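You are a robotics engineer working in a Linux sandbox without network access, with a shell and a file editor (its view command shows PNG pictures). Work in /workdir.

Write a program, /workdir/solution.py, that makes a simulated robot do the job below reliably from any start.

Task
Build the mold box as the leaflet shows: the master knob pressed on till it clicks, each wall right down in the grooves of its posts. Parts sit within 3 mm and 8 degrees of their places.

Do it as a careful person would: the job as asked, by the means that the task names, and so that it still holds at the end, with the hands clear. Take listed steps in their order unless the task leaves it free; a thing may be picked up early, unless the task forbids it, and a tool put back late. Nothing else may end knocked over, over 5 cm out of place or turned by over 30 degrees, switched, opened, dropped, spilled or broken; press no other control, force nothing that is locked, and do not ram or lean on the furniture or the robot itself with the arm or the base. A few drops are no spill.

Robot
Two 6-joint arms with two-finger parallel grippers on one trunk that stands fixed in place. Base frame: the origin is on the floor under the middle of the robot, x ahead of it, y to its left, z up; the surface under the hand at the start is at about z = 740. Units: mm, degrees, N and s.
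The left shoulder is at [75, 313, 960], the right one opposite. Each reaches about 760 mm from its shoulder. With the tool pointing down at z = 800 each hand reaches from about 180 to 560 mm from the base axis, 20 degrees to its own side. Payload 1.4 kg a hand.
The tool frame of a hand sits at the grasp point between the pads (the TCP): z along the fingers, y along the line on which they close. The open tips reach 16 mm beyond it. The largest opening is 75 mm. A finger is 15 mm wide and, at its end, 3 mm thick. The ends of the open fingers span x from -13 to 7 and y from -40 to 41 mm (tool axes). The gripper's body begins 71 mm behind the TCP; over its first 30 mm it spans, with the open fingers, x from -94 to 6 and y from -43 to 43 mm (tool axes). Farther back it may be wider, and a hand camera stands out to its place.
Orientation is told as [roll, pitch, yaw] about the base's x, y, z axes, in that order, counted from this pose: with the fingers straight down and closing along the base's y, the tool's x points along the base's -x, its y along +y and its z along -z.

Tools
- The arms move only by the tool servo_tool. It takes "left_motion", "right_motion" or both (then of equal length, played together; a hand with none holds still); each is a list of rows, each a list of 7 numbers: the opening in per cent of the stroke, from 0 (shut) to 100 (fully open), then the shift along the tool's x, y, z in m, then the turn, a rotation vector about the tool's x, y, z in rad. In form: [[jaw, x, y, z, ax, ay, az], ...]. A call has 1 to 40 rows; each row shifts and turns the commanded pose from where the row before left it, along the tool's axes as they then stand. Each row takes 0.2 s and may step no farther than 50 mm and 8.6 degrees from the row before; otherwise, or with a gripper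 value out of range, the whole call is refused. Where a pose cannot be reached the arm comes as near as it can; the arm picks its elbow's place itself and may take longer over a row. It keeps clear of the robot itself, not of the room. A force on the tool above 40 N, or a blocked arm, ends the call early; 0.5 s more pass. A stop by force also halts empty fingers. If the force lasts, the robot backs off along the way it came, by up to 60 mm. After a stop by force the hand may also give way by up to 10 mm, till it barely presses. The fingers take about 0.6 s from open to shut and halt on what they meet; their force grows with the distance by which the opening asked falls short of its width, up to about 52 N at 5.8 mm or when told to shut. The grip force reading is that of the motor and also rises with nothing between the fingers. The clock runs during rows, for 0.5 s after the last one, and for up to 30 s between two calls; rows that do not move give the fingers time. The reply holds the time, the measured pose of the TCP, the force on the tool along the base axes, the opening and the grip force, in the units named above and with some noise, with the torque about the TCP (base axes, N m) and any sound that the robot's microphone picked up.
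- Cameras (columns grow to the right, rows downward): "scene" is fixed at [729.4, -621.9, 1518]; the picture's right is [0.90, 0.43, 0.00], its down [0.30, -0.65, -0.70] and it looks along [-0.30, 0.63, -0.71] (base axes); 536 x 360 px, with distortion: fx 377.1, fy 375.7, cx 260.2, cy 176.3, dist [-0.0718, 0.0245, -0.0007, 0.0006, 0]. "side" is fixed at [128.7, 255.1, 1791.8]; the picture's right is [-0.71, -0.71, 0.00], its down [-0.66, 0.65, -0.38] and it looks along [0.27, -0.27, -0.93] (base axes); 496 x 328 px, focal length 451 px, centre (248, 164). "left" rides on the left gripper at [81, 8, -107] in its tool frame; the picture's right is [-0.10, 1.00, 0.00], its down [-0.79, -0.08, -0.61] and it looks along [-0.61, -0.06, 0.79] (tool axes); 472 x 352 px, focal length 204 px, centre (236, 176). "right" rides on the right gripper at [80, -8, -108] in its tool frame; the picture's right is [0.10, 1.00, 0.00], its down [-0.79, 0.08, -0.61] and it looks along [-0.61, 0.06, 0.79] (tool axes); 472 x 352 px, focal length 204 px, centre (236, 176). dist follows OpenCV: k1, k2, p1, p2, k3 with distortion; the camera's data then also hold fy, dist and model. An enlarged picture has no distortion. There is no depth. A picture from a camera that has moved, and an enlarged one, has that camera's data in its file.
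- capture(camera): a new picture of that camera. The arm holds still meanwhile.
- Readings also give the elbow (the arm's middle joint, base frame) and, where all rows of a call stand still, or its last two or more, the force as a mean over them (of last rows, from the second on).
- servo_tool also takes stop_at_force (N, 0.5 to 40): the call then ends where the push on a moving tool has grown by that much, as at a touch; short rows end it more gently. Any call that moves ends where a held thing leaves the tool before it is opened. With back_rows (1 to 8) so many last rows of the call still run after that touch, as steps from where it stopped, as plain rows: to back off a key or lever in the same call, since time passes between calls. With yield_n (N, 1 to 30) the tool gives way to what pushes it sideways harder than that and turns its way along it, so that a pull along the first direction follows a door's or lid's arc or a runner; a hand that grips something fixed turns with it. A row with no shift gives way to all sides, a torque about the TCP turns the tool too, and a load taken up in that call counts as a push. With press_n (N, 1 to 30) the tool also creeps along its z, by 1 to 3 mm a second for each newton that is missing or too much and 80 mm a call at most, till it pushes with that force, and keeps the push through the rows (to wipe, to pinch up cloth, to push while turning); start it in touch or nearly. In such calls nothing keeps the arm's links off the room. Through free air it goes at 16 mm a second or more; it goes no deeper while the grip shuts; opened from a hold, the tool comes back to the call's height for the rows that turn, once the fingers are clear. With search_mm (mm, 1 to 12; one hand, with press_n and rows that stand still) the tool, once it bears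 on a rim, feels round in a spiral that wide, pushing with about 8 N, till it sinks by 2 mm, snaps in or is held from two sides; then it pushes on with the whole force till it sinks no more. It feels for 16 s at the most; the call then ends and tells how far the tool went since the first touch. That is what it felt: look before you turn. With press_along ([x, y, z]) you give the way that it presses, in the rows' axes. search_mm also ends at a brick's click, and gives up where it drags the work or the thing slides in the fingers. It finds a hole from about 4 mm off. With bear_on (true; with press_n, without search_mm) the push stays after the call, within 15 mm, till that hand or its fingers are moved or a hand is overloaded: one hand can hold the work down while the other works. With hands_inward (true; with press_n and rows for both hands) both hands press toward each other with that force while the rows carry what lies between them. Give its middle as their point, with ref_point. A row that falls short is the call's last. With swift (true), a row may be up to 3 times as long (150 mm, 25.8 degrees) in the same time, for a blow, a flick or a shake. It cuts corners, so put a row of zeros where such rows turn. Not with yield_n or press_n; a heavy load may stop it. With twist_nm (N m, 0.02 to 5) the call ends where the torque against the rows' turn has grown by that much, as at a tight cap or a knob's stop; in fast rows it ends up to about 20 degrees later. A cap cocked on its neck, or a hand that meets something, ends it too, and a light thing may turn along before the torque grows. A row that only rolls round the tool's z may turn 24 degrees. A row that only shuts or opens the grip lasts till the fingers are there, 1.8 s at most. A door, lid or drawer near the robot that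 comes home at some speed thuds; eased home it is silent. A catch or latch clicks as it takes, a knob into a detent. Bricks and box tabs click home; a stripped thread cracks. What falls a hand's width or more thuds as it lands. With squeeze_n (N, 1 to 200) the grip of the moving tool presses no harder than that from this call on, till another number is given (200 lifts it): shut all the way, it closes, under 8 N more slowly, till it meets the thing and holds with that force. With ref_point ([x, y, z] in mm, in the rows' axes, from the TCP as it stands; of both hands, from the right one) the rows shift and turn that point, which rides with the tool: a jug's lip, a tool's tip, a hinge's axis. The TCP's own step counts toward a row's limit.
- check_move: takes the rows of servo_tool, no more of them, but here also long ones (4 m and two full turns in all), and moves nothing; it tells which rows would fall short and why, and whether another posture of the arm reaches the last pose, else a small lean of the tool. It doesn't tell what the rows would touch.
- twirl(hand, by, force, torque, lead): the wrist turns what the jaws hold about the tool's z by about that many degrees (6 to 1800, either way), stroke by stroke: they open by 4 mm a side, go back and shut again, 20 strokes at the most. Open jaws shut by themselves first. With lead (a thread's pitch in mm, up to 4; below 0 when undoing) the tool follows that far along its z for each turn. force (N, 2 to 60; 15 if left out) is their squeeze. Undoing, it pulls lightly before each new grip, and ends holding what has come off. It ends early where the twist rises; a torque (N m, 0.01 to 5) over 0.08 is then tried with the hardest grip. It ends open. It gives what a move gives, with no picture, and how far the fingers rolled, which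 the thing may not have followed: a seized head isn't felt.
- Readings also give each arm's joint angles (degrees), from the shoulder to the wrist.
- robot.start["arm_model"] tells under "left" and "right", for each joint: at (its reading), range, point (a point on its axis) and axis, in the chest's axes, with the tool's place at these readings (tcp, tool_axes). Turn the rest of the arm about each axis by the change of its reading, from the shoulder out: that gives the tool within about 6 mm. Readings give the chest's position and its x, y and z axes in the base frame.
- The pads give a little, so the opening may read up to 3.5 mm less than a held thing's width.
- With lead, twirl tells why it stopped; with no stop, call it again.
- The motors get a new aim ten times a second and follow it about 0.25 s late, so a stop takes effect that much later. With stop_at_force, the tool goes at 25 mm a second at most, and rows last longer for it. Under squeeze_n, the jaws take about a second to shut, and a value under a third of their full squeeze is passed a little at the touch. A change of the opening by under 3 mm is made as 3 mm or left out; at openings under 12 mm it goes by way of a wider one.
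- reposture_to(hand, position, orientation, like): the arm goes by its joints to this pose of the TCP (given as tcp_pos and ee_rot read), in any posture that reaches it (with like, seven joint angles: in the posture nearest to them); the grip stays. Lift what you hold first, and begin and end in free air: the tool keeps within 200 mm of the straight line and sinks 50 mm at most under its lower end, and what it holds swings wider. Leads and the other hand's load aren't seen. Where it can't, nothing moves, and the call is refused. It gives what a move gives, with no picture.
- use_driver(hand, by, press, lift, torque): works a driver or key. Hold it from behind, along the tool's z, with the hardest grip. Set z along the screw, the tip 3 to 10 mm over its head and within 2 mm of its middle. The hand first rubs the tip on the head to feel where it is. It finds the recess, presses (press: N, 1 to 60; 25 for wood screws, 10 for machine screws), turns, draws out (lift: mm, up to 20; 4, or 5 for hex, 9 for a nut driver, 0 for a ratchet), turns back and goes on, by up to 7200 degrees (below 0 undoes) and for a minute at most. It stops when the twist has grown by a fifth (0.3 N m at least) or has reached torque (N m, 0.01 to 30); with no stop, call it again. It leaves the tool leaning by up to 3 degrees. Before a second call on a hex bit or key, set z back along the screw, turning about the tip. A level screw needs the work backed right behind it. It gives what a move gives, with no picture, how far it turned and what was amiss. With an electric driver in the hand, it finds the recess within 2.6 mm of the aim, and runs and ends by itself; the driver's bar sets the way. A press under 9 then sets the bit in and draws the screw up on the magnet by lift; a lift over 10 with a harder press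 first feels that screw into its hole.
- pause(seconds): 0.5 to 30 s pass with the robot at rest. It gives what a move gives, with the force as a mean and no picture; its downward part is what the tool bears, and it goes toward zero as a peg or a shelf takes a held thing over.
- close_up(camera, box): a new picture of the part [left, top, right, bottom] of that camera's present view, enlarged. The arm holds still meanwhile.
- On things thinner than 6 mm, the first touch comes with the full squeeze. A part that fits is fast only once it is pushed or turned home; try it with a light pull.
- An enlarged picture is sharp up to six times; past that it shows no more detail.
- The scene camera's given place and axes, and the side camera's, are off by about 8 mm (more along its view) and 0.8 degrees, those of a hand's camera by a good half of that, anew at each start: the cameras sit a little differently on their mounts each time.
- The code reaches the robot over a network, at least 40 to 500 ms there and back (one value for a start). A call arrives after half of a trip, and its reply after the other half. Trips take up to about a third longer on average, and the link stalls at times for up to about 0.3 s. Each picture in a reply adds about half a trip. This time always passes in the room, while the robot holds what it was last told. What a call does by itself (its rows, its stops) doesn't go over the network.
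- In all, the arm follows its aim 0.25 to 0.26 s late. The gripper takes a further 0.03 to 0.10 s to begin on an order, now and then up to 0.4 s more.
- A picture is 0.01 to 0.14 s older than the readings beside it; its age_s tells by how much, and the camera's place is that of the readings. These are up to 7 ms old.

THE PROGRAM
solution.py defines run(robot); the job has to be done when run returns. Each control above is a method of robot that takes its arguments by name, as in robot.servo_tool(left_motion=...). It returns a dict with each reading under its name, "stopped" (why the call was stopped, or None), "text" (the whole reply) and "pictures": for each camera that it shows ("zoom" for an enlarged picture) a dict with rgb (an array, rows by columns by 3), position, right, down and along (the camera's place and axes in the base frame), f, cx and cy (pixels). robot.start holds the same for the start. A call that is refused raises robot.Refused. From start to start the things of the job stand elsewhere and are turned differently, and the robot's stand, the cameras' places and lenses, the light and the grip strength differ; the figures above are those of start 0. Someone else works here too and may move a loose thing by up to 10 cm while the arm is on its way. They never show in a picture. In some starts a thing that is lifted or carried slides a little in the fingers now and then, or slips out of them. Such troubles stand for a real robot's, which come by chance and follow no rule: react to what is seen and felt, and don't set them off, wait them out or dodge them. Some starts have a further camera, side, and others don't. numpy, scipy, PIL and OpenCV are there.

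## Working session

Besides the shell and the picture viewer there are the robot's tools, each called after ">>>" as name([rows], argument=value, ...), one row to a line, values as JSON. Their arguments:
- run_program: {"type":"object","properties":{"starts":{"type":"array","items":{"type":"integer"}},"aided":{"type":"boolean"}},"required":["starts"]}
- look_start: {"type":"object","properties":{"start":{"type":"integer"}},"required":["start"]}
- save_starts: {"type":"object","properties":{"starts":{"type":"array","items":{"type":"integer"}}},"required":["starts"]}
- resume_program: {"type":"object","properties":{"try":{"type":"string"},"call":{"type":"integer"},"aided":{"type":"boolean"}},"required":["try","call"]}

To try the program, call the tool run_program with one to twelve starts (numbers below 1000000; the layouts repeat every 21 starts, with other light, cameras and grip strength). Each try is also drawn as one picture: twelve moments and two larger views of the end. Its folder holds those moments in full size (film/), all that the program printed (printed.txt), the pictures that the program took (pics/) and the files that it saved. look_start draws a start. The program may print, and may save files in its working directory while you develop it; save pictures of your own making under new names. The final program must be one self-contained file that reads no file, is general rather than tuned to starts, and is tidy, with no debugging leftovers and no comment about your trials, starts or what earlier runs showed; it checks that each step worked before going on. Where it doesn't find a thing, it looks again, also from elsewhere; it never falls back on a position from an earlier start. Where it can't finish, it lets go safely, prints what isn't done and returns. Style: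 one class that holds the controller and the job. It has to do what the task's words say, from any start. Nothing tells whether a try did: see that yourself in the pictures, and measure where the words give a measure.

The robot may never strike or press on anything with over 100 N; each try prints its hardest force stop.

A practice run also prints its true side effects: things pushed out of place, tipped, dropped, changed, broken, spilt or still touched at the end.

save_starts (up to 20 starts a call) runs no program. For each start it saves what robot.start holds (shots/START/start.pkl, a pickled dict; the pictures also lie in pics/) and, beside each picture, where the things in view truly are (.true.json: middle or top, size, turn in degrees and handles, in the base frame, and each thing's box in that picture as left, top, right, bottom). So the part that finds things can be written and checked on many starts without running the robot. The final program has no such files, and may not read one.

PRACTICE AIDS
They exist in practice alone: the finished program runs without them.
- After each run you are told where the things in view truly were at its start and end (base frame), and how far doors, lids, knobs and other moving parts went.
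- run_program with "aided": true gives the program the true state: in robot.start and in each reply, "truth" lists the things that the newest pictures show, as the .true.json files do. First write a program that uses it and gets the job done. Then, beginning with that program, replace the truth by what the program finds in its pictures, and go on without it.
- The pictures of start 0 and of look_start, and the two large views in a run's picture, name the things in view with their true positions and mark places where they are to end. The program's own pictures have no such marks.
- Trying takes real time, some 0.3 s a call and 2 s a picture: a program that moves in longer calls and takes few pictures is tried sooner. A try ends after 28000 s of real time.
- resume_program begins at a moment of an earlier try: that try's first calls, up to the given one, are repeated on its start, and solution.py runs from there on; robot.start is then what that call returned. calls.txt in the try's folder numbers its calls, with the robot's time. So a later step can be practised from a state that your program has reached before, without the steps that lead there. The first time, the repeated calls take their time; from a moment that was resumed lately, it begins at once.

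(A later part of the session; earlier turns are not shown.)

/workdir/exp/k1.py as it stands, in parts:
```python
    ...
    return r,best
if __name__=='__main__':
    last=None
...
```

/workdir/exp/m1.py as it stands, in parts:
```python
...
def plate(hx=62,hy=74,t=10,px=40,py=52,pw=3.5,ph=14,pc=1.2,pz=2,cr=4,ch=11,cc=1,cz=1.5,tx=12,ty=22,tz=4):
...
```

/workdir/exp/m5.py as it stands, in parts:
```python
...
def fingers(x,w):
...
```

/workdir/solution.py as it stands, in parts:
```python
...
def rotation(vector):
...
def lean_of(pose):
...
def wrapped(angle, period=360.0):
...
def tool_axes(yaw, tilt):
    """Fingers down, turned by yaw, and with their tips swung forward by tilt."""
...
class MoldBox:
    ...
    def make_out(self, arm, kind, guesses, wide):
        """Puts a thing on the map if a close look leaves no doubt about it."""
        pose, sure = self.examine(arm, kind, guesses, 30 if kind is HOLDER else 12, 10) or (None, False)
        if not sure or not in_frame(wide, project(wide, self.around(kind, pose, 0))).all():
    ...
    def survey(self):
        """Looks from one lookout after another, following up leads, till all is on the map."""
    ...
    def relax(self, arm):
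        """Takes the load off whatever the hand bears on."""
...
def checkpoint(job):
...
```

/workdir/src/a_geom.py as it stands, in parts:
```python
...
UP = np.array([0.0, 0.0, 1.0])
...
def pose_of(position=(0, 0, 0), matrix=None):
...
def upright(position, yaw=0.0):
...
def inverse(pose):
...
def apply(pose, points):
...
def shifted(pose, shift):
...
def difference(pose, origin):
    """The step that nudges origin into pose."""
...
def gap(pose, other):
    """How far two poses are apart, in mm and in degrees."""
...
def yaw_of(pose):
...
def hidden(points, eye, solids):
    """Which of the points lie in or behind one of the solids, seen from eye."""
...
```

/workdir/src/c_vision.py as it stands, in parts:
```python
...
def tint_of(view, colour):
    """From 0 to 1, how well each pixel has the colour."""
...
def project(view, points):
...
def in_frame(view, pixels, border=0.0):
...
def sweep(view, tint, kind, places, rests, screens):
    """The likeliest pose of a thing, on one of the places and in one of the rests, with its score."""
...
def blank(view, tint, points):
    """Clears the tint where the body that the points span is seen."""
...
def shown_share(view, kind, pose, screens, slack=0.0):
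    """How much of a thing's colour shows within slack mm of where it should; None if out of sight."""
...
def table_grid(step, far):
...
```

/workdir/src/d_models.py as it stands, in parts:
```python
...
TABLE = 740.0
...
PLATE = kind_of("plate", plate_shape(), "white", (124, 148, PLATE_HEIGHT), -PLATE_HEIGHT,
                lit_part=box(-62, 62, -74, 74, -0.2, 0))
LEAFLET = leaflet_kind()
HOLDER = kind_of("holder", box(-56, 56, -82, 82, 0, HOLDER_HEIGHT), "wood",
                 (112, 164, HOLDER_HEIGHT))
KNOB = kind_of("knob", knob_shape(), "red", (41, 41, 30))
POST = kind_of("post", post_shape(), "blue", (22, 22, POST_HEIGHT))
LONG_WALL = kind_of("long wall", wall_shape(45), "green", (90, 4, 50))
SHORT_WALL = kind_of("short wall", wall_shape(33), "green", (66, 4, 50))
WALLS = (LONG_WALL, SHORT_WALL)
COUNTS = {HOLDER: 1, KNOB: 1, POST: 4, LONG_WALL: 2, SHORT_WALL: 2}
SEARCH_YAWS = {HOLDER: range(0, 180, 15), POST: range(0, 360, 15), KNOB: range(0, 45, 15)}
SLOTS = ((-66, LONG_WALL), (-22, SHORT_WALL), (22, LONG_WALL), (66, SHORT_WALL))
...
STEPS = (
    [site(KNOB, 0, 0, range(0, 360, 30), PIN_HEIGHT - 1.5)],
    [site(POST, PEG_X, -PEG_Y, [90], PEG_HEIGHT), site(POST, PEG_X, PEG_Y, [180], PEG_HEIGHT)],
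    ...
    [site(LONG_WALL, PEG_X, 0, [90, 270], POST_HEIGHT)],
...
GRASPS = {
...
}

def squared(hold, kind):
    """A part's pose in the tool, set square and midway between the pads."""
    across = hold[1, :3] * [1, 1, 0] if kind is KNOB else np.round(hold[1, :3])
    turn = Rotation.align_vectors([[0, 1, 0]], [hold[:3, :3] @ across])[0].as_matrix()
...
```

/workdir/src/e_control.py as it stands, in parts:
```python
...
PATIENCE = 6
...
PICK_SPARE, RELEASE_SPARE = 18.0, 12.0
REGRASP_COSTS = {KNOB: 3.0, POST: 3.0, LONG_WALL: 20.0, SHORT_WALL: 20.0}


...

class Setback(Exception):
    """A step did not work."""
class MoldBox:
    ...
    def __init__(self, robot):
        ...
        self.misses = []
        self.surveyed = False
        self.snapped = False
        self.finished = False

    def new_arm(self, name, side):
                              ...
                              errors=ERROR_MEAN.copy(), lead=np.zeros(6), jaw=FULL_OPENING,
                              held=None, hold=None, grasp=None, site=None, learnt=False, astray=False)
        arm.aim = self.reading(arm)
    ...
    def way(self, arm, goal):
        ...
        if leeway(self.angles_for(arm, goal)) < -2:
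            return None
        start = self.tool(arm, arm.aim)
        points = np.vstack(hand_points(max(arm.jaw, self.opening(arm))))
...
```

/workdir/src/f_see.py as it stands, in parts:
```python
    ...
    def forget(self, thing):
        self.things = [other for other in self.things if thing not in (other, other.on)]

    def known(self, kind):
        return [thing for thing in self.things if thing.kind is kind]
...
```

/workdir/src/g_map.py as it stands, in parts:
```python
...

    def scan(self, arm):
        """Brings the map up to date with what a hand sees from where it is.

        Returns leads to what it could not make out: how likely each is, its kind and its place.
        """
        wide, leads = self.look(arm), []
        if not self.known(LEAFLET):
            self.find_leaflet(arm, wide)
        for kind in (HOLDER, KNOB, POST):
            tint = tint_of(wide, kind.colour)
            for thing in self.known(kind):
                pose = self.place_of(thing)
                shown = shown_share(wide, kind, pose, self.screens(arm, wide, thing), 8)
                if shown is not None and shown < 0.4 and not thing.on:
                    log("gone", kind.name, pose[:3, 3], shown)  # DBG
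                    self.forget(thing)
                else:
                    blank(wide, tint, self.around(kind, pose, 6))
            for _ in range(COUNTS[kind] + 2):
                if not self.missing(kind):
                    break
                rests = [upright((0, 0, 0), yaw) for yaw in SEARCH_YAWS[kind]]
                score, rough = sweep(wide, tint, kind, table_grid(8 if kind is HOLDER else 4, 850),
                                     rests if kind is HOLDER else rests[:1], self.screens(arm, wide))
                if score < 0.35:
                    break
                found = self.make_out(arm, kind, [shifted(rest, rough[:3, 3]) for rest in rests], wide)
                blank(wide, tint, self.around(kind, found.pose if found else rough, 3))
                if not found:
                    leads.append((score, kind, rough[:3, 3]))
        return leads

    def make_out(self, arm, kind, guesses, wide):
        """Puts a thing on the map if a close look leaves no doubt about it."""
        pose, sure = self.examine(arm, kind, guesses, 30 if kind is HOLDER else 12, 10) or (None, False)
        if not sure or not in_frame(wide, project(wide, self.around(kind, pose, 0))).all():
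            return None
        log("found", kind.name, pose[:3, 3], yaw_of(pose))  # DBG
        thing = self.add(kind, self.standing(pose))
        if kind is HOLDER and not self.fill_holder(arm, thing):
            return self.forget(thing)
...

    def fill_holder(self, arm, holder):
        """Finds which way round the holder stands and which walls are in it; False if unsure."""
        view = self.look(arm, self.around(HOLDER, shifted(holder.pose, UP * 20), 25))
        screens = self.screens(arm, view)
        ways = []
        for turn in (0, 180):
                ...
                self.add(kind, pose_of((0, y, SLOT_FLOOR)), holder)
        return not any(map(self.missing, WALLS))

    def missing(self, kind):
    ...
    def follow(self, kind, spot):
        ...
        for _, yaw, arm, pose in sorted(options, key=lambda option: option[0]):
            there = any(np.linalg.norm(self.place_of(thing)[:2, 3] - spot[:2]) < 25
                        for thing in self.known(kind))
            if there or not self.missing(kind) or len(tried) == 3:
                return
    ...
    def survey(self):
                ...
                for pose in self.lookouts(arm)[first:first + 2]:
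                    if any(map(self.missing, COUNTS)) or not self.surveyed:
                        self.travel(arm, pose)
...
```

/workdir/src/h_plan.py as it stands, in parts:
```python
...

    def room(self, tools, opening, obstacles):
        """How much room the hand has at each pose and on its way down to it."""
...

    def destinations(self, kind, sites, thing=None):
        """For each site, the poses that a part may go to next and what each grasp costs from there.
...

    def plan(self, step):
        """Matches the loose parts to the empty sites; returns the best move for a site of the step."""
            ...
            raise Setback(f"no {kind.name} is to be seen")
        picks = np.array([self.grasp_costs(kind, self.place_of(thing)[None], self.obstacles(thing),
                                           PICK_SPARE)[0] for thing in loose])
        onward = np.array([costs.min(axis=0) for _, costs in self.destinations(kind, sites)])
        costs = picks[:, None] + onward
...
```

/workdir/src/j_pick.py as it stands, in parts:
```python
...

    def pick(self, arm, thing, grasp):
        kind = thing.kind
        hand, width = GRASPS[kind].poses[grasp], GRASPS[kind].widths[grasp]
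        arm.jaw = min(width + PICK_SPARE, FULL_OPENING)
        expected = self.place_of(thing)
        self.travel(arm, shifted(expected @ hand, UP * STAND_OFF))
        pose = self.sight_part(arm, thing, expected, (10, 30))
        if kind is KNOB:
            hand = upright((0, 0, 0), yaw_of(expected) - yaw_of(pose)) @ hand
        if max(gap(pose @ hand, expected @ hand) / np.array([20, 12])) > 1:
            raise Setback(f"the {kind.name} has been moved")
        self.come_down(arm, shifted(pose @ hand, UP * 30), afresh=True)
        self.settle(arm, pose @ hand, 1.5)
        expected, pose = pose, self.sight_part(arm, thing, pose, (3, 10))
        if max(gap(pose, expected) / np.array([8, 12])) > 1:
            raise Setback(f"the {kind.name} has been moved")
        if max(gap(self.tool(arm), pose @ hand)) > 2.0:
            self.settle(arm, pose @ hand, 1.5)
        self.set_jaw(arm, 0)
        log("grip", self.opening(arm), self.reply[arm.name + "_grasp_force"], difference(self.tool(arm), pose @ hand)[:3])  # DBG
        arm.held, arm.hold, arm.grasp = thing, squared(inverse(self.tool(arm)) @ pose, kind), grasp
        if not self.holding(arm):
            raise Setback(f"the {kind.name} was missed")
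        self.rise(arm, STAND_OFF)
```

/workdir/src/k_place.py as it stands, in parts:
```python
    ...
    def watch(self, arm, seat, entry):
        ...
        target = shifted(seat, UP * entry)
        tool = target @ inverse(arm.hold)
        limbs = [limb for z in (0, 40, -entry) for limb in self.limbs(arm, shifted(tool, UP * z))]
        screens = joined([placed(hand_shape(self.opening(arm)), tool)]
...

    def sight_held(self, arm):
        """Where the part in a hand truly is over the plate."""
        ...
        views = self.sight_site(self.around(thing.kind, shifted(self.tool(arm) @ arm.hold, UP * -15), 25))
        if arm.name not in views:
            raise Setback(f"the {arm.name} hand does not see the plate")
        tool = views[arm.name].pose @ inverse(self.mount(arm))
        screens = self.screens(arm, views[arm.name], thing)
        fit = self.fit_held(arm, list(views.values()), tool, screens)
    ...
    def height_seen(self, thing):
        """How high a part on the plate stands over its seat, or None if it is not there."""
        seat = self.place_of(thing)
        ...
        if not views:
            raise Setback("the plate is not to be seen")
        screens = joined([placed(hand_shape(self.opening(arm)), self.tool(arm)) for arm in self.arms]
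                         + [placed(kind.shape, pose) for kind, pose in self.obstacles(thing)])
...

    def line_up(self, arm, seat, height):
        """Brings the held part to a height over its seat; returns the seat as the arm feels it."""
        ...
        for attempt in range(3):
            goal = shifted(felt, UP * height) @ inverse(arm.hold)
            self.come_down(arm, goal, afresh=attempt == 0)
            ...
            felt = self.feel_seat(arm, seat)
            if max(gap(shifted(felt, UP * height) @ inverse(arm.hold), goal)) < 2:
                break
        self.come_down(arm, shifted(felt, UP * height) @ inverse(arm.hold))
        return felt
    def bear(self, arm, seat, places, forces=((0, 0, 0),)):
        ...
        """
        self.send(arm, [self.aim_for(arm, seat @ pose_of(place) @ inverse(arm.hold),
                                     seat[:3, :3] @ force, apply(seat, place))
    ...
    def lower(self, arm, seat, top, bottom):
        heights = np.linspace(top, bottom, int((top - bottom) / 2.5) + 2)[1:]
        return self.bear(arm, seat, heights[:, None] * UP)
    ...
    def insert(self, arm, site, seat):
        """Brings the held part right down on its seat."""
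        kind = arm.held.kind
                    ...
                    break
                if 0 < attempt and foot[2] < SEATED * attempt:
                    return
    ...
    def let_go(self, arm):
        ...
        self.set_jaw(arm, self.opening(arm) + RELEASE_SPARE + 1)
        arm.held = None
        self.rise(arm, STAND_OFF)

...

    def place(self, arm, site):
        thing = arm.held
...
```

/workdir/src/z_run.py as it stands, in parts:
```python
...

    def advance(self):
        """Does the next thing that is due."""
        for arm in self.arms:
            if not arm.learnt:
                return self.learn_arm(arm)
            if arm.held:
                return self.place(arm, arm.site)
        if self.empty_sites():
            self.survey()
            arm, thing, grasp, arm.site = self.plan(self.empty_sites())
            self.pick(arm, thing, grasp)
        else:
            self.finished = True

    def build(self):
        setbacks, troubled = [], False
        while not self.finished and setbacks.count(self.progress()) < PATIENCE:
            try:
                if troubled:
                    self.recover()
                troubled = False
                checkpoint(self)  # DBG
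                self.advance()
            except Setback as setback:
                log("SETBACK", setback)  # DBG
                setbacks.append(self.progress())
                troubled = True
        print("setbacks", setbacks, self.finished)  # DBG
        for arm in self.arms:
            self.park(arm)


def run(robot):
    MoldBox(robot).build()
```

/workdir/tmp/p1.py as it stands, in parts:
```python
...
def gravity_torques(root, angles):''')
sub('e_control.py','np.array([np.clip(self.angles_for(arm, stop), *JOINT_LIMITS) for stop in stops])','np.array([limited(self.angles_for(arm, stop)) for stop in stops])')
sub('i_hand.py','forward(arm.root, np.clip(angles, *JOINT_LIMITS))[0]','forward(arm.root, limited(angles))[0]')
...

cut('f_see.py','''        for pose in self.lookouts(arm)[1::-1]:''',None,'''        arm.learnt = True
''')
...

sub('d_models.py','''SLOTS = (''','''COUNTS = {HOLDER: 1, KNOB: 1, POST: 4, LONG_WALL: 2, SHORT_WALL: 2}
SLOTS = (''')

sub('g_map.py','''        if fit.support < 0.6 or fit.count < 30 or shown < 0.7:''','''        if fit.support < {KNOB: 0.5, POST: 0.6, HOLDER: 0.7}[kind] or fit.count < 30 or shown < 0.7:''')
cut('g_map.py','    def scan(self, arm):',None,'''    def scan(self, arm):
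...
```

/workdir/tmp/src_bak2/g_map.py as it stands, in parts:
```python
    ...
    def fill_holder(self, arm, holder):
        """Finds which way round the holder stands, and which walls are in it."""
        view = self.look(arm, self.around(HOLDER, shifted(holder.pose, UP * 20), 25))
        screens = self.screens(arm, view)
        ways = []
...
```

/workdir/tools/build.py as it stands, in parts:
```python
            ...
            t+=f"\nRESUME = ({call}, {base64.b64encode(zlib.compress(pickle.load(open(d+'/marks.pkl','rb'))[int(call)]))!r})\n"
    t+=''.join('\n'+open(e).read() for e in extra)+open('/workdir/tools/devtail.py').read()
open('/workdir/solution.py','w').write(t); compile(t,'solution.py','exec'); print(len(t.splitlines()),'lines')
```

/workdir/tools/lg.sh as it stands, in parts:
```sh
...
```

```bash
cd /workdir && cat > tmp/p2.py <<'E'
import sys; sys.path.insert(0,'/workdir/tools')
from ed import *
sub('e_control.py','''        self.surveyed = False
''','')
sub('d_models.py','COUNTS = {HOLDER: 1,','COUNTS = {LEAFLET: 1, HOLDER: 1,')
cut('g_map.py','''                    if any(map(self.missing, COUNTS)) or not self.surveyed:''',None,'''                    if any(map(self.missing, COUNTS)):
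                        self.travel(arm, pose)
                        leads += self.scan(arm)
            for _, kind, spot in sorted(leads, key=lambda lead: -lead[0])[:6]:
                self.follow(kind, spot)
''')
cut('g_map.py','    def scan(self, arm):','    def fill_holder(','''    def scan(self, arm):
        """Brings the map up to date with what a hand sees from where it is.

        Returns leads to what it could not make out: how likely each is, its kind and its place.
        """
        wide, leads = self.look(arm), []
        if self.missing(LEAFLET):
            self.find_leaflet(arm, wide)
        for kind in (HOLDER, KNOB, POST):
            tint = tint_of(wide, kind.colour)
            for thing in self.known(kind):
                pose = self.place_of(thing)
                shown = shown_share(wide, kind, pose, self.screens(arm, wide, thing), 8)
                if shown is not None and shown < 0.4 and not thing.on:
                    log("gone", kind.name, pose[:3, 3], shown)  # DBG
                    self.forget(thing)
                else:
                    blank(wide, tint, self.around(kind, pose, 6))
            leads += self.seek(arm, kind, wide, tint)
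        for holder in self.known(HOLDER):
            if any(map(self.missing, WALLS)) and self.framed(wide, HOLDER, holder.pose):
                self.fill_holder(arm, holder)
            leads += [(0.5, kind, holder.pose[:3, 3]) for kind in WALLS if self.missing(kind)]
        return leads

    def framed(self, view, kind, pose):
        return in_frame(view, project(view, self.around(kind, pose, 0))).all()

    def seek(self, arm, kind, wide, tint):
        """Examines the likeliest spots for things of a kind; returns those left in doubt."""
        leads = []
        rests = [upright((0, 0, 0), yaw) for yaw in SEARCH_YAWS[kind]]
        while self.missing(kind) and len(leads) < 3:
            score, rough = sweep(wide, tint, kind, table_grid(8 if kind is HOLDER else 4, 850),
                                 rests if kind is HOLDER else rests[:1], self.screens(arm, wide))
            if score < 0.35:
                break
            pose, sure = self.examine(arm, kind, [shifted(rest, rough[:3, 3]) for rest in rests],
                                      30 if kind is HOLDER else 12, 10) or (rough, False)
            if sure and self.framed(wide, kind, pose):
                log("found", kind.name, pose[:3, 3], yaw_of(pose), round(score, 2))  # DBG
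                self.add(kind, self.standing(pose))
            else:
                leads.append((score, kind, rough[:3, 3]))
            blank(wide, tint, self.around(kind, pose if sure else rough, 3))
        return leads

''')
cut('g_map.py','''        """Finds which way round the holder stands and which''','        view = self.look(arm, self.around(HOLDER','''        """Finds which way round the holder stands, and which walls are in it."""
        self.things = [thing for thing in self.things if thing.on is not holder]
''')
sub('g_map.py','''        screens = self.screens(arm, view)
        ways = []''','''        screens = self.screens(arm, view, holder)
        ways = []''')
sub('g_map.py','''        return not any(map(self.missing, WALLS))
''','''        if any(map(self.missing, WALLS)) and max(fit.support for fit in fits) <= 0.5:
            self.forget(holder)
''')
sub('g_map.py','''            leads += [(0.5, kind, holder.pose[:3, 3]) for kind in WALLS if self.missing(kind)]''','''            leads += [(0.5, kind, holder.pose[:3, 3]) for kind in WALLS if self.missing(kind)][:1]''')
sub('g_map.py','''            there = any(np.linalg.norm(self.place_of(thing)[:2, 3] - spot[:2]) < 25
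                        for thing in self.known(kind))
            if there or not self.missing(kind) or len(tried) == 3:''','''            there = any(gap(thing.pose, pose_of(spot))[0] < 25 for thing in self.known(kind))
            if there or not self.missing(kind) or len(tried) == 3:''')

# planner: occlusion and earlier misses
sub('h_plan.py','''        picks = np.array([self.grasp_costs(kind, self.place_of(thing)[None], self.obstacles(thing),
                                           PICK_SPARE)[0] for thing in loose])
''','''        picks = np.array([self.pick_costs(thing) for thing in loose])
''')
sub('h_plan.py','''    def room(self, tools''','''    def pick_costs(self, thing):
        """The cost of taking a thing by each arm and grasp; more where it is hidden or was missed."""
        kind, pose = thing.kind, self.place_of(thing)
        costs = self.grasp_costs(kind, pose[None], self.obstacles(thing), PICK_SPARE)[0]
        tools, solids = pose @ GRASPS[kind].poses, self.solids(thing)
        for arm, row in zip(self.arms, costs):
            eyes = tools[:, :3, :3] @ arm.mount[:3, 3] + tools[:, :3, 3]
            for point, height in product(apply(pose, kind.probes[0][::3]), (0, STAND_OFF)):
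                row += hidden(eyes + UP * height, point, solids) * (0 if thing.on else 0.4)
        for arm, tool in self.misses:
            alike = np.sum(tools[:, :3, :3] * tool[:3, :3], axis=(1, 2)) > 2.85
            costs[arm] += 2 * alike * (np.linalg.norm(tools[:, :3, 3] - tool[:3, 3], axis=1) < 25)
        return costs

    def room(self, tools''')
cut('j_pick.py','    def pick(self',None,'''    def pick(self, arm, thing, grasp):
        kind = thing.kind
        hand, width = GRASPS[kind].poses[grasp], GRASPS[kind].widths[grasp]
        arm.jaw = min(width + PICK_SPARE, FULL_OPENING)
        expected = self.place_of(thing)
        self.misses.append((self.arms.index(arm), expected @ hand))
        self.travel(arm, shifted(expected @ hand, UP * STAND_OFF))
        self.scan(arm)
        if thing not in self.things:
            raise Setback(f"the {kind.name} is gone")
        pose = self.sight_part(arm, thing, expected, (10, 30))
        if (max(gap(pose, expected) / np.array([20, 12])) > 1
                or np.isinf(self.pick_costs(thing)[self.arms.index(arm), grasp])):
            self.misses.pop()
            raise Setback(f"the {kind.name} cannot be taken as planned")
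        self.come_down(arm, shifted(pose @ hand, UP * 30), afresh=True)
        self.settle(arm, pose @ hand, 1.5)
        expected, pose = pose, self.sight_part(arm, thing, pose, (3, 10))
        if max(gap(pose, expected) / np.array([8, 12])) > 1:
            raise Setback(f"the {kind.name} has been moved")
        if max(gap(self.tool(arm), pose @ hand)) > 2.0:
            self.settle(arm, pose @ hand, 1.5)
        self.set_jaw(arm, 0)
        log("grip", self.opening(arm), self.reply[arm.name + "_grasp_force"], difference(self.tool(arm), pose @ hand)[:3])  # DBG
        arm.held, arm.hold, arm.grasp = thing, squared(inverse(self.tool(arm)) @ pose, kind), grasp
        if not self.holding(arm):
            raise Setback(f"the {kind.name} was missed")
        self.misses.pop()
        self.rise(arm, STAND_OFF)
''')
E
python3 tmp/p2.py && python3 tools/build.py && sed -n 25,45p src/j_pick.py
```

```text
1832 lines
        It is sought within each of the reaches in turn. The map is put right.
        """
        kind, base = thing.kind, thing.on or thing
        for mm in reaches:
            if thing.on:
                seen = self.sight_holder(arm, base, pose @ inverse(thing.pose), mm)
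            else:
                turns = {POST: (0, 90, 180, 270), KNOB: (0, 15, -15)}[kind]
                seen, sure = self.examine(arm, kind, [pose @ upright((0, 0, 0), turn) for turn in turns],
                                          mm, 8, thing) or (None, True)
                if not sure or seen is not None and kind is KNOB:
                    period = 45 if kind is KNOB else 90
                    seen = upright(seen[:3, 3], yaw_of(pose) + wrapped(yaw_of(seen) - yaw_of(pose), period))
            if seen is not None:
                base.pose, seen = self.standing(seen), upright(seen[:3, 3], yaw_of(seen))
                log("part", kind.name, mm, difference(seen @ thing.pose if thing.on else seen, pose) * [1, 1, 1, 57.3, 57.3, 57.3])  # DBG
                return seen @ thing.pose if thing.on else seen
        self.forget(base)
        raise Setback(f"the {kind.name} is not where it was")

    def fit_held(self, arm, views, tool, screens):
```

```bash
cd /workdir && grep -h "stands" runs/02[67]_start*/log.txt | python3 -c "
import sys,re,numpy as np
D={}
for l in sys.stdin:
    m=re.match(r'0 \[\d+\] stands (.*) \[(.*)\] (\S+) (\d+) (\d)',l); D.setdefault(m[1],[]).append(list(map(float,m[2].split()))+[float(m[3]),int(m[4]),int(m[5])])
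np.set_printoptions(precision=2,suppress=True,linewidth=200)
for k,v in D.items():
    v=np.array(v); print(k,len(v)); print(' min',v.min(0)); print(' med',np.median(v,0)); print(' max',v.max(0))
"; tools/lg.sh 027_start4 255 330 | cut -c1-170
```

```text
knob 16
 min [ -0.04  -0.69   0.24  -1.59  -2.29  -1.75   0.66 227.     2.  ]
 med [  0.38  -0.31   0.47  -0.92  -1.27  -0.68   0.78 257.     2.  ]
 max [  0.82   0.64   1.17   0.74  -0.53   0.88   0.85 289.     2.  ]
post 59
 min [ -0.52  -0.91   0.04  -0.75  -0.61  -0.75   0.7  244.     2.  ]
 med [  0.15   0.1    0.57   0.01  -0.17   0.31   0.93 342.     2.  ]
 max [  0.5    0.59   1.52   0.64   0.25   1.06   0.98 462.     2.  ]
long wall 19
 min [ -1.49  -0.45   0.22  -0.28  -0.09  -0.2    0.66 176.     2.  ]
 med [ -0.12   0.18   0.47  -0.04   0.17   0.09   0.75 232.     2.  ]
 max [  0.47   0.46   1.6    0.24   1.83   0.92   0.91 274.     2.  ]
short wall 18
 min [ -0.63  -0.76   0.18  -1.95  -0.25  -0.41   0.74 167.     2.  ]
 med [  0.14   0.06   0.36  -0.33  -0.04   0.17   0.86 183.     2.  ]
 max [  0.66   0.53   1.08   0.23   0.2    0.47   0.94 199.     2.  ]
[255] watch 15 0.57
[258] both [ 0.79 0.31 -1.76 0.18 -0.24 0.68] [0.31 0.17 0.68] 0.78 233 2
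[258] over [ 1.23 -3.35 45.18 0.36 -0.11 -0.64]
[262] both [ 0.22 0.16 -0.06 -0.24 0.17 -0.73] [ 0.47 -0.07 -0.04] 0.79 230 2
[262] over [-0.1 -0.81 20.25 -0.46 0.04 0.71]
[264] bear [ 0. 0. 12.5] [0 0 0] [-0.01 0.43 15.84] [2.3, 0.3, 1.9]
[265] bear [ 0. 0. 15.5] [ 0. -0. -2.5] [-0.85 -0.48 9.79] [0.6, 0.7, 1.3]
[267] both [ 0.85 -0.26 0.32 0.35 1.38 0.31] [0.21 0.29 0.27] 0.83 218 2
[267] over [-0.07 -1.14 9.63 -1.61 -0.47 0.12]
[268] bear [-0. -0. -1.] [0 0 0] [ 0.5 -1.13 1.14] [1.7, 1.5, 2.4]
[269] bear [0. 0. 1.14] [ 0. -0. -0.] [ 0.03 -0.44 1.14] [-3.2, -1.9, 0.3]
[271] both [-0.26 0.18 -0. -0.19 -0.3 -0.18] [0.39 0.09 0.09] 0.78 222 2
[271] over [-0.24 -0.61 1. -0.13 -0.15 0.45]
[276] stands post [ 0.02 -0.42 0.68 -0.07 -0.03 -0.75] 0.91 361 2
[276] checkpoint 276
[276] plan post 0.21 right 117
[279] part post 10 [-3.46 -1.08 -0.81 0. 0. 0.33]
[283] part post 3 [-0.14 1.8 0.2 0. 0. 0.55]
[284] grip 21.2 51.4 [ 0.33 -1.19 -0.44]
[285] checkpoint 285
[286] watch 16 0.78
[289] both [ 0.82 0.17 -1.29 0.32 0.55 -0.05] [ 0.17 0.32 -0.05] 0.8 244 2
[289] over [ 4.97 0.34 42.08 0.07 -1.09 -0.59]
[293] both [-0.45 0.11 0.21 -0.2 -0.46 -0.01] [ 0.27 0.12 -0.06] 0.83 241 2
[293] over [-0.27 1.54 23.17 0.1 0.51 -0.05]
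[295] bear [ 0. 0. 12.5] [0 0 0] [-1.63 0.17 16.48] [2.9, 2.2, 3.4]
[296] bear [ 0. 0. 15.5] [ 0. -0. -2.5] [-1.38 -0.04 16.28] [3.5, 3.1, 3.9]
[297] bear [-0.09 0.08 15.5 ] [ 0. 0. -2.5] [-1.29 -0.09 16.09] [-3.0, -2.7, 2.6]
[298] bear [ 0.02 -0.25 15.5 ] [ 0. -0. -2.5] [ 0.35 -0.62 6.37] [-1.6, -0.3, 0.5]
[300] both [-0.09 -0.14 -0.16 0.32 -0.15 0.63] [0.13 0.43 0.58] 0.84 250 2
[300] over [ 0.13 -0.13 6.37 0.16 -0.21 -0.25]
[301] bear [-0. -0. -1.] [0 0 0] [-0.05 0.63 1.65] [1.3, 0.4, 0.0]
[302] bear [0. 0. 1.65] [ 0. -0. -0.] [-0.78 -0.07 1.65] [11.3, 7.4, -0.7]
[304] both [-0.07 0.01 0.02 -0.05 -0.06 -0.09] [0.14 0.38 0.48] 0.83 241 2
[304] over [-0.25 -0.09 0.99 -0. 0.24 0.42]
[309] stands post [ 0.05 0.24 0.57 0.3 -0.32 0.71] 0.92 286 2
[309] checkpoint 309
[309] plan long wall 4.27 left 193
[312] part long wall 10 [-1.17 3.7 1.07 0. 0. -0.06]
[315] part long wall 3 [ 1.11 -0.4 0.24 0. 0. -0.03]
[317] grip 3.0 51.0 [-0.44 0.88 -2.01]
[318] checkpoint 318
[319] watch 16 0.79
[322] both [-0.36 -0.24 0.66 -0.43 0.05 -0.21] [-0.24 -0.43 -0.21] 0.76 280 2
[322] over [ 5.91 1.22 68.94 0.62 -0.93 0.96]
[326] both [-0.1 0.04 0.06 -0.03 0.14 -0.09] [-0.2 -0.46 -0.3 ] 0.79 275 2
[326] over [-2.49 1.2 53.22 0.17 -0.1 -0.44]
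[330] both [-0.46 0.03 -0.09 -0.03 -0.03 0.02] [-0.17 -0.49 -0.29] 0.81 274 2
[330] over [ 1.21 0.76 53.57 0.1 -0.16 0.13]
```

```bash
cd /workdir && cat > tmp/p3.py <<'E'
import sys; sys.path.insert(0,'/workdir/tools')
from ed import *
cut('j_pick.py','''                if not sure or seen is not None and kind is KNOB:''','''            if seen is not None:
                base.pose''','''                if seen is not None and (kind is KNOB or not sure):
                    turn = 0 if kind is KNOB else wrapped(yaw_of(seen) - yaw_of(pose), 90)
                    seen = upright(seen[:3, 3], yaw_of(pose) + turn)
''')
sub('j_pick.py','or (None, True)','or (None, False)')
sub('d_models.py','''

def squared(hold, kind):''','''
# A wall has play: where the hand reaches no other way, it may be tipped a little in its slot, or
# as it enters its grooves. Each way to tip it comes with a drawback.
LEANS = [(pose_of(matrix=rotation([np.radians(angle), 0, 0])), drawback) for angle, drawback in
         ((0, 0), (3, 4), (-3, 4), (6, 7), (-6, 7), (9, 11), (-9, 11))]
TIPPED_DEPTH = 12.0
FINGERTIP = 16.0


def squared(hold, kind):''')
sub('e_control.py','REGRASP_COSTS = {KNOB: 3.0, POST: 3.0, LONG_WALL: 20.0, SHORT_WALL: 20.0}\n','REGRASP_COST = 3.0\n')
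sub('e_control.py','''class Setback(Exception):''','''# Where a held part goes next, how it is tipped there, and what each grasp costs from there on.
Goal = namedtuple("Goal", "seat lean costs")


class Setback(Exception):''')
sub('e_control.py','''held=None, hold=None, grasp=None, site=None, learnt=False, astray=False)''','''held=None, hold=None, grasp=None, site=None, lean=np.eye(4),
                              learnt=False, astray=False)''')
sub('e_control.py','''        self.snapped = False
        self.finished = False
''','''        self.unchecked = []
        self.snapped = False
        self.inspected = False
''')
cut('h_plan.py','    def pick_costs(','    def room(','''    def pick_costs(self, thing):
        """The cost of taking a thing, by lean, arm and grasp; more where it is hidden or was missed."""
        kind, pose = thing.kind, self.place_of(thing)
        leans, drawbacks = map(np.array, zip(*LEANS[:len(LEANS) if kind in WALLS else 1]))
        costs = self.grasp_costs(kind, pose @ leans, self.obstacles(thing), PICK_SPARE)
        tools, solids = pose @ GRASPS[kind].poses, self.solids(thing)
        for index, arm in enumerate(self.arms):
            eyes = tools[:, :3, :3] @ arm.mount[:3, 3] + tools[:, :3, 3]
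            for point, height in product(apply(pose, kind.probes[0][::3]), (0, STAND_OFF)):
                costs[:, index] += hidden(eyes + UP * height, point, solids) * (0 if thing.on else 0.4)
        for index, tool in self.misses:
            alike = np.sum(tools[:, :3, :3] * tool[:3, :3], axis=(1, 2)) > 2.85
            costs[:, index] += 2 * alike * (np.linalg.norm(tools[:, :3, 3] - tool[:3, 3], axis=1) < 25)
        return costs + drawbacks[:, None, None]

''')
cut('h_plan.py','    def destinations(','    def plan(','''    def goals(self, site, thing=None):
        """Where a part that is bound for a site may go next."""
        kind, obstacles = site.kind, self.obstacles(thing)
        seats = self.plate.pose @ site.poses
        direct = self.grasp_costs(kind, seats, obstacles, RELEASE_SPARE)
        goals = [Goal(seat, np.eye(4), costs) for seat, costs in zip(seats, direct)]
        if kind in WALLS:
            for seat, (lean, drawback) in product(seats, LEANS[1:]):
                entered = shifted(seat, UP * (site.entry - TIPPED_DEPTH)) @ lean
                costs = self.grasp_costs(kind, entered[None], obstacles, RELEASE_SPARE)[0]
                goals.append(Goal(seat, lean, costs + 2 * drawback))
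            return goals
        stages = self.stages(obstacles)
        staged = self.grasp_costs(kind, stages, obstacles, PICK_SPARE)
        onward = (staged + direct.min(axis=0)).min(axis=(1, 2)) + REGRASP_COST
        return goals + [Goal(seat, np.eye(4), costs + more)
                        for seat, costs, more in zip(stages, staged, onward)]

''')
sub('h_plan.py','''        picks = np.array([self.pick_costs(thing) for thing in loose])
        onward = np.array([costs.min(axis=0) for _, costs in self.destinations(kind, sites)])
''','''        picks = np.array([self.pick_costs(thing).min(axis=0) for thing in loose])
        onward = np.array([np.min([goal.costs for goal in self.goals(site)], axis=0) for site in sites])
''')
cut('j_pick.py','    def pick(self','''        self.come_down(arm, shifted(pose @ hand, UP * 30)''','''    def pick(self, arm, thing, grasp):
        kind, index = thing.kind, self.arms.index(arm)
        lean = self.pick_costs(thing)[:, index, grasp].argmin()
        hand = LEANS[lean][0] @ GRASPS[kind].poses[grasp]
        arm.jaw = min(GRASPS[kind].widths[grasp] + PICK_SPARE, FULL_OPENING)
        expected = self.place_of(thing)
        self.misses.append((index, expected @ hand))
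        self.travel(arm, shifted(expected @ hand, UP * STAND_OFF))
        self.scan(arm)
        if thing not in self.things:
            raise Setback(f"the {kind.name} is gone")
        pose = self.sight_part(arm, thing, expected, (10, 30))
        if (max(gap(pose, expected) / np.array([20, 12])) > 1
                or np.isinf(self.pick_costs(thing)[lean, index, grasp])):
            self.misses.pop()
            raise Setback(f"the {kind.name} cannot be taken as planned")
''')
k='k_place.py'
sub(k,'''        tool = target @ inverse(arm.hold)
''','''        tool = self.carrying(arm, target)
''')
sub(k,'''    def line_up(self''','''    def carrying(self, arm, pose):
        """The tool's pose that puts the held part at a pose, tipped as it is to be."""
        return pose @ arm.lean @ inverse(arm.hold)

    def line_up(self''')
sub(k,'goal = shifted(felt, UP * height) @ inverse(arm.hold)','goal = self.carrying(arm, shifted(felt, UP * height))')
sub(k,'gap(shifted(felt, UP * height) @ inverse(arm.hold), goal)','gap(self.carrying(arm, shifted(felt, UP * height)), goal)')
sub(k,'self.come_down(arm, shifted(felt, UP * height) @ inverse(arm.hold))','self.come_down(arm, self.carrying(arm, shifted(felt, UP * height)))')
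sub(k,'seat @ pose_of(place) @ inverse(arm.hold),','self.carrying(arm, seat @ pose_of(place)),')
sub(k,'int((top - bottom) / 2.5) + 2','int(abs(top - bottom) / 2.5) + 2')
sub(k,'''        """Brings the held part right down on its seat."""''','''        """Brings the held part right down on its seat; a tipped wall, well into its grooves."""''')
sub(k,'''                if 0 < attempt and foot[2] < SEATED * attempt:''','''                if lean_of(arm.lean) > 0:
                    self.lower(arm, felt, foot[2], min(foot[2], site.entry - TIPPED_DEPTH))
                    return
                if 0 < attempt and foot[2] < SEATED * attempt:''')
sub(k,'''        arm.held = None
''','''        arm.held, arm.lean = None, np.eye(4)
''')
cut(k,'    def place(self',None,'''    def place(self, arm):
        thing, site, index = arm.held, arm.site, self.arms.index(arm)
        seat, arm.lean, _ = min(self.goals(site, thing), key=lambda goal: goal.costs[index, arm.grasp])
        log("goal", thing.kind.name, seat[:3, 3], lean_of(arm.lean))  # DBG
        if seat[2, 3] == TABLE:
            return self.set_down(arm, seat)
        if thing.kind is KNOB:
            seat = seat @ upright((0, 0, 0), yaw_of(GRASPS[KNOB].poses[arm.grasp] @ arm.hold))
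        self.travel(arm, self.carrying(arm, shifted(seat, UP * (site.entry + 25))))
        self.watch(arm, seat, site.entry)
        self.insert(arm, site, seat)
        if thing.kind is KNOB:
            seat = upright(seat[:3, 3], yaw_of(self.tool(arm) @ arm.hold))
        thing.pose, thing.on = inverse(self.plate.pose) @ seat, self.plate
        self.unchecked.append(thing)
        self.let_go(arm)

    # -- Checking the work --------------------------------------------------

    def overlook(self, count):
        """Brings a hand to one of the views of the plate, a different one for each count."""
        views = []
        for (turn, tilt), arm in product(((0, 15), (45, 25), (-45, 25), (0, 35)), self.arms):
            away = self.plate.pose[:2, 3] - arm.root[:2, 3]
            heading = np.degrees(np.arctan2(away[1], away[0])) + turn
            views.append((arm, self.viewpoint(arm, self.plate.pose[:3, 3] + UP * 25, heading, tilt, 300)))
        views = [(arm, pose) for arm, pose in views if pose is not None]
        self.travel(*views[count % len(views)])

    def tamp(self, thing, height):
        """Presses a part that stands too high down with the tips of the shut fingers."""
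        seat, top = self.place_of(thing), UP * thing.kind.high[2]
        ways = list(product((45, 70, 90, 110, 135, -45, -70, -90, -110, -135), range(0, 50, 5)))
        hands = np.array([pose_of(top, tool_axes(*way)) @ pose_of(-UP * FINGERTIP) for way in ways])
        free = self.room(seat @ hands, 0.0, self.obstacles(thing)) > 0
        costs = np.array([self.strain(arm, seat @ hands) + [tilt / 8 for _, tilt in ways]
                          for arm in self.arms]) + np.where(free, 0, np.inf)
        index, way = np.unravel_index(costs.argmin(), costs.shape)
        if np.isinf(costs[index, way]):
            raise Setback(f"the top of the {thing.kind.name} cannot be reached")
        arm = self.arms[index]
        arm.hold, arm.jaw = inverse(hands[way]), 0.0
        self.travel(arm, self.carrying(arm, shifted(seat, UP * (height + 30))))
        tool = self.seen_tool(arm, self.sight_site(self.around(thing.kind, seat, 40), thing))
        felt = self.tool(arm) @ inverse(tool) @ seat
        self.settle(arm, self.carrying(arm, shifted(felt, UP * (height + 8))), 1.0, afresh=True)
        self.slide_down(arm, felt)
        self.relax(arm)
        self.rise(arm, STAND_OFF)

    def check(self, thing):
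        """Makes sure that a part stands right down on its seat, and presses it home if need be."""
        heights = []
        for count in range(4):
            heights.append(self.height_seen(thing))
            if heights[-1] is not None and heights[-1] < SEATED + 0.5:
                return self.unchecked.remove(thing)
            if heights[-1] is not None and count % 2:
                self.tamp(thing, heights[-1])
            else:
                self.overlook(count)
        if heights.count(None) == len(heights):
            self.forget(thing)
        raise Setback(f"the {thing.kind.name} is not right down in its place")
''')
sub(k,'''        if arm.name not in views:
            raise Setback(f"the {arm.name} hand does not see the plate")
        tool = views[arm.name].pose @ inverse(self.mount(arm))
''','''        tool = self.seen_tool(arm, views)
''')
sub(k,'''    def sight_held(self, arm):''','''    def seen_tool(self, arm, views):
        """Where a tool is by its camera's view of the plate."""
        if arm.name not in views:
            raise Setback(f"the {arm.name} hand does not see the plate")
        return views[arm.name].pose @ inverse(self.mount(arm))

    def sight_held(self, arm):''')
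sub(k,'''            raise Setback("the plate is not to be seen")
''','''            return None
''')
sub(k,"or None if it is not there.","or None if it is not seen there.")
sub('f_see.py','''        self.things = [other for other in self.things if thing not in (other, other.on)]
''','''        self.things = [other for other in self.things if thing not in (other, other.on)]
        self.unchecked = [other for other in self.unchecked if other is not thing]
''')
cut('z_run.py','    def advance(self)',None,'''    def advance(self):
        """Does the next thing that is due."""
        for arm in self.arms:
            if not arm.learnt:
                return self.learn_arm(arm)
            if arm.held:
                return self.place(arm)
        if self.unchecked:
            self.check(self.unchecked[0])
        elif self.empty_sites():
            self.survey()
            arm, thing, grasp, arm.site = self.plan(self.empty_sites())
            self.pick(arm, thing, grasp)
        else:
            self.overlook(0)
            self.unchecked = self.known(POST) + self.known(LONG_WALL) + self.known(SHORT_WALL)
            self.inspected = True

    def left_undone(self):
        """What remains to be done, in words."""
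        empty = [site for step in STEPS for site in step if not self.occupant(site)]
        return ([f"a {site.kind.name} is not in its place" for site in empty]
                + [f"a {thing.kind.name} is not seen to be right down" for thing in self.unchecked])

    def lay_aside(self, arm):
        """Puts what a hand holds on a free spot of the table."""
        obstacles = self.obstacles()
        stages = self.stages(obstacles)
        costs = self.grasp_costs(arm.held.kind, stages, obstacles, RELEASE_SPARE)
        arm.lean = np.eye(4)
        self.set_down(arm, stages[costs[:, self.arms.index(arm), arm.grasp].argmin()])

    def withdraw(self):
        """Leaves both hands empty and clear of the work."""
        for arm in self.arms:
            for _ in range(3):
                try:
                    self.recover()
                    if arm.held:
                        self.lay_aside(arm)
                    self.park(arm)
                    break
                except Setback as setback:
                    print(setback)

    def build(self):
        setbacks, troubled = [], False
        while (self.left_undone() or not self.inspected) and setbacks.count(self.progress()) < PATIENCE:
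            try:
                if troubled:
                    self.recover()
                troubled = False
                checkpoint(self)  # DBG
                self.advance()
            except Setback as setback:
                log("SETBACK", setback)  # DBG
                setbacks.append(self.progress())
                troubled = True
        print("setbacks", setbacks)  # DBG
        self.withdraw()
        undone = self.left_undone()
        print("Not done: " + "; ".join(undone) + "." if undone else "The mold box is built.")


def run(robot):
    MoldBox(robot).build()
''')
E
python3 tmp/p3.py && python3 tools/build.py && cat > exp/m7.py <<'E'
# offline planning on the true layouts
import sys; sys.path.insert(0,'/workdir/tools')
import subprocess; subprocess.run(['python3','/workdir/tools/build.py'])
exec(open('/workdir/solution.py').read())
from common import load,truth
import time
PY={0:50,1:55,2:2,3:-42,4:5,5:-5,6:106,7:102,8:95,9:-8,10:46,11:-51,12:46,13:-112,14:34,15:57,16:114,17:10,18:53,19:98,20:40}
LF={0:(775,65,-3),1:(760,108,3),2:(865,-72,-2),3:(865,-18,2),10:(836,23,3),11:(834,-184,1),12:(795,62,-9),14:(821,-39,10),15:(794,172,-10),16:(806,238,-6),4:(839,-13,4),5:(838,-79,8),6:(797,162,-1),7:(833,201,-2),8:(792,148,9),9:(814,131,-2),19:(800,200,0)}
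def world(i):
    job=MoldBox(SimpleNamespace(start=load(i)))
    job.plate=job.add(PLATE,upright((565 if i==18 else 520,PY[i],751.8)))
    T=truth(i); seen=set()
    for t in T:
        k=(t['name'],tuple(np.round(np.array(t['centre'])/5)))
        if k in seen: continue
        seen.add(k); c=np.array(t['centre'],float); yaw=t.get('yaw',t.get('turn',0))
        if 'post' in t['name']: job.add(POST,upright((c[0],c[1],740),yaw))
        elif 'knob' in t['name']: job.add(KNOB,upright((c[0],c[1],740),yaw))
        elif 'holder' in t['name']:
            h=job.add(HOLDER,upright((c[0],c[1],740),yaw))
            for y,kind in SLOTS: job.add(kind,pose_of((0,y,4)),h)
    x,y,a=LF.get(i,(860,PY[i],0)); job.add(LEAFLET,upright((x,y,740),a))
    return job
def desc(tool):
    z=tool[:3,2]; y=tool[:3,1]; h=np.degrees(np.arctan2(y[1],y[0]))-90; f=np.array([np.cos(np.radians(h)),np.sin(np.radians(h)),0])
    return f'{wrapped(h):.0f}/{np.degrees(np.arctan2(z@f,-z[2])):.0f}'
if __name__=='__main__':
  for i in map(int,sys.argv[1:]) if len(sys.argv)>1 else range(21):
    job=world(i); out=[]; t0=time.time()
    for step in STEPS:
        while not all(job.occupant(s) for s in step):
            try: arm,thing,g,site=job.plan(step)
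            except Setback as e:
                out.append(step[0].kind.name+' FAIL'); s=[s for s in step if not job.occupant(s)][0]; job.add(s.kind,s.poses[0],job.plate); continue
            cost=float(_LOG[-1].split()[-3]); G=GRASPS[thing.kind].poses[g]; ai=job.arms.index(arm)
            goal=min(job.goals(site,thing),key=lambda o:o.costs[ai,g]); fin=goal.seat[2,3]>745
            a=desc(job.place_of(thing)@G); l=job.pick_costs(thing)[:,ai,g].argmin()
            thing.pose,thing.on=(inverse(job.plate.pose)@goal.seat,job.plate) if fin else (goal.seat,None)
            out.append(f"{thing.kind.name[0]}{arm.name[0].upper()} {a}{f'~{l}' if l else ''}>{desc(job.place_of(thing)@G).split('/')[0]}{'' if fin else '*'}{f'~{lean_of(goal.lean):.0f}' if lean_of(goal.lean) else ''}"+(f" ({cost:.0f})" if cost>3.5 else ''))
    print(i,f'{time.time()-t0:.0f}s',' '.join(out))
E
python3 exp/m7.py
```

```text
1941 lines
1941 lines
0 9s kR 6/30>60 pL -89/30>0 pR -8/35>0 pL 19/20>-90 pL -79/25>-90 lL -72/35>-90 (4) lL -72/10>-90 sL -72/20>0 sL -72/25>0
1 10s kR -9/30>30 pL -114/35>0 pR 70/30>0 pR 16/30>0 pR 85/40>0 lL -78/35>-90 lL -78/10>-90 sL -78/20>0 sL -78/25>0
2 8s kR -3/30>30 pR -60/25>0 pL -18/25>0 pR -53/20>90 pR -37/25>0 lL -57/45>-90 lL -57/20>-90 sL -57/20>0 sL -57/35>0
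3 9s kR -59/15>30 pR -25/30>0 pR 106/35>0 pR 64/20>0 pR 51/55>0 (4) lR 89/45>90 (4) lL -91/25>-90 sL -91/25>0 sR 89/30>0
4 9s kR 41/45>-30 pR -104/30>0 pR -35/45>0 pR 63/20>90 pR -61/25>90 lR 79/50>90 (4) lL 79/20>-90 sL 79/35>0 sL 79/15>0
5 7s kR -3/45>45 (4) pR -58/35>90 pR 75/40>0 pL -31/20>-90 pR 42/30>0 lR 63/50>90 (4) lL 63/20>-90 sL 63/20>0 sL 63/35>0
6 12s kL -72/30>-60 pR -2/40>0 pR 46/20>-30* pL -30/25>-90 pR 33/30>90 pL -39/45>-90 lL -77/35>-90 lL -77/5>-90 sL -77/20>0 sL -77/20>0
7 10s kR 37/35>30 pL -53/25>0 pL -51/35>0 pL -77/30>0 pR 24/50>0 (4) lL -58/35>-90 lL -58/20>-90 sL -58/20>0 sL -58/20>0
8 9s kR 34/35>45 pR 35/40>0 pL -49/45>0 pL -29/20>-90 pR -24/45>90 lL 73/35>-90 lL 73/5>-90 sL 73/20>0 sL 73/20>0
9 9s kL -47/50>-45 (5) pR -13/25>0 pR 36/40>0 pR -58/20>90 pR 13/25>0 lR 55/45>90 lL 55/20>-90 sL 55/20>0 sL 55/35>0
10 9s kR 41/30>-0 pR -77/30>0 pL -27/35>-90 pR -27/30>90 pR 25/35>90 lL 54/45>-90 (4) lL 54/10>-90 sL 54/20>0 sL 54/25>0
11 9s kR 3/30>30 pR -80/35>90 pR -101/35>0 pR 51/20>0 pR 40/50>0 lR 60/40>90 lL 60/30>-90 sL 60/25>0 sR 60/40>0
12 10s kL -51/40>-90 pL -85/30>0 pR -56/30>0 pR -89/20>90 pR 24/35>90 lL -65/45>-90 (4) lL -65/10>-90 sL -65/20>0 sL -65/25>0
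13 10s kR -89/10>-45 pR 0/25>90 pR -85/40>0 pR -70/20>90 pR -2/20>90 lR 88/35>90 lL -92/35>-90 sR 88/45>0 (5) sL -92/45~3>0 (10)
14 7s kR 37/25>30 pL -40/30>0 pR -18/45>90 pL -52/20>-90 pR -57/20>90 lL -90/45>-90 (4) lL -90/10>-90 sL -90/20>0 sL -90/30>0
15 9s kR 46/30>30 pR 74/35>0 pL -49/35>-90 pR 25/40>90 pR 13/30>0 lL -84/35>-90 lL -84/5>-90 sL -84/20>0 sL -84/25>0
16 11s kR 14/45>60 pL -57/45>0 pR 14/20>-60* pL 30/25>-90 pL 3/20>-90 pR -49/30>90 lL -57/35>-90 lL -57/5>-90 sL -57/20>0 sL -57/20>0
17 9s kR -31/25>0 pR 89/45>0 pR -23/45>90 pR -49/20>90 pR 26/25>0 lL -72/45>-90 lL -72/20>-90 sL -72/20>0 sL -72/30>0
18 8s kR -18/40>60 pL -29/30>0 pR 103/40>0 pR -7/35>90 pL -65/35>-90 lL -95/55>-90~6 (19) lL -95/25>-90 sL -95/20>0 sL -95/35>0
19 10s kL -63/30>30 pL 10/20>0 pR 58/40>0 pR 13/50>90 pR 20/60>90 (12) lL 56/35>-90 lL 56/20>-90 sL 56/20>0 sL 56/20>0
20 10s kR -37/25>30 pR -14/30>0 pR 18/50>0 pR 110/20>90 pR -30/35>90 lL 71/45>-90 (4) lL 71/10>-90 sL 71/20>0 sL 71/25>0
```

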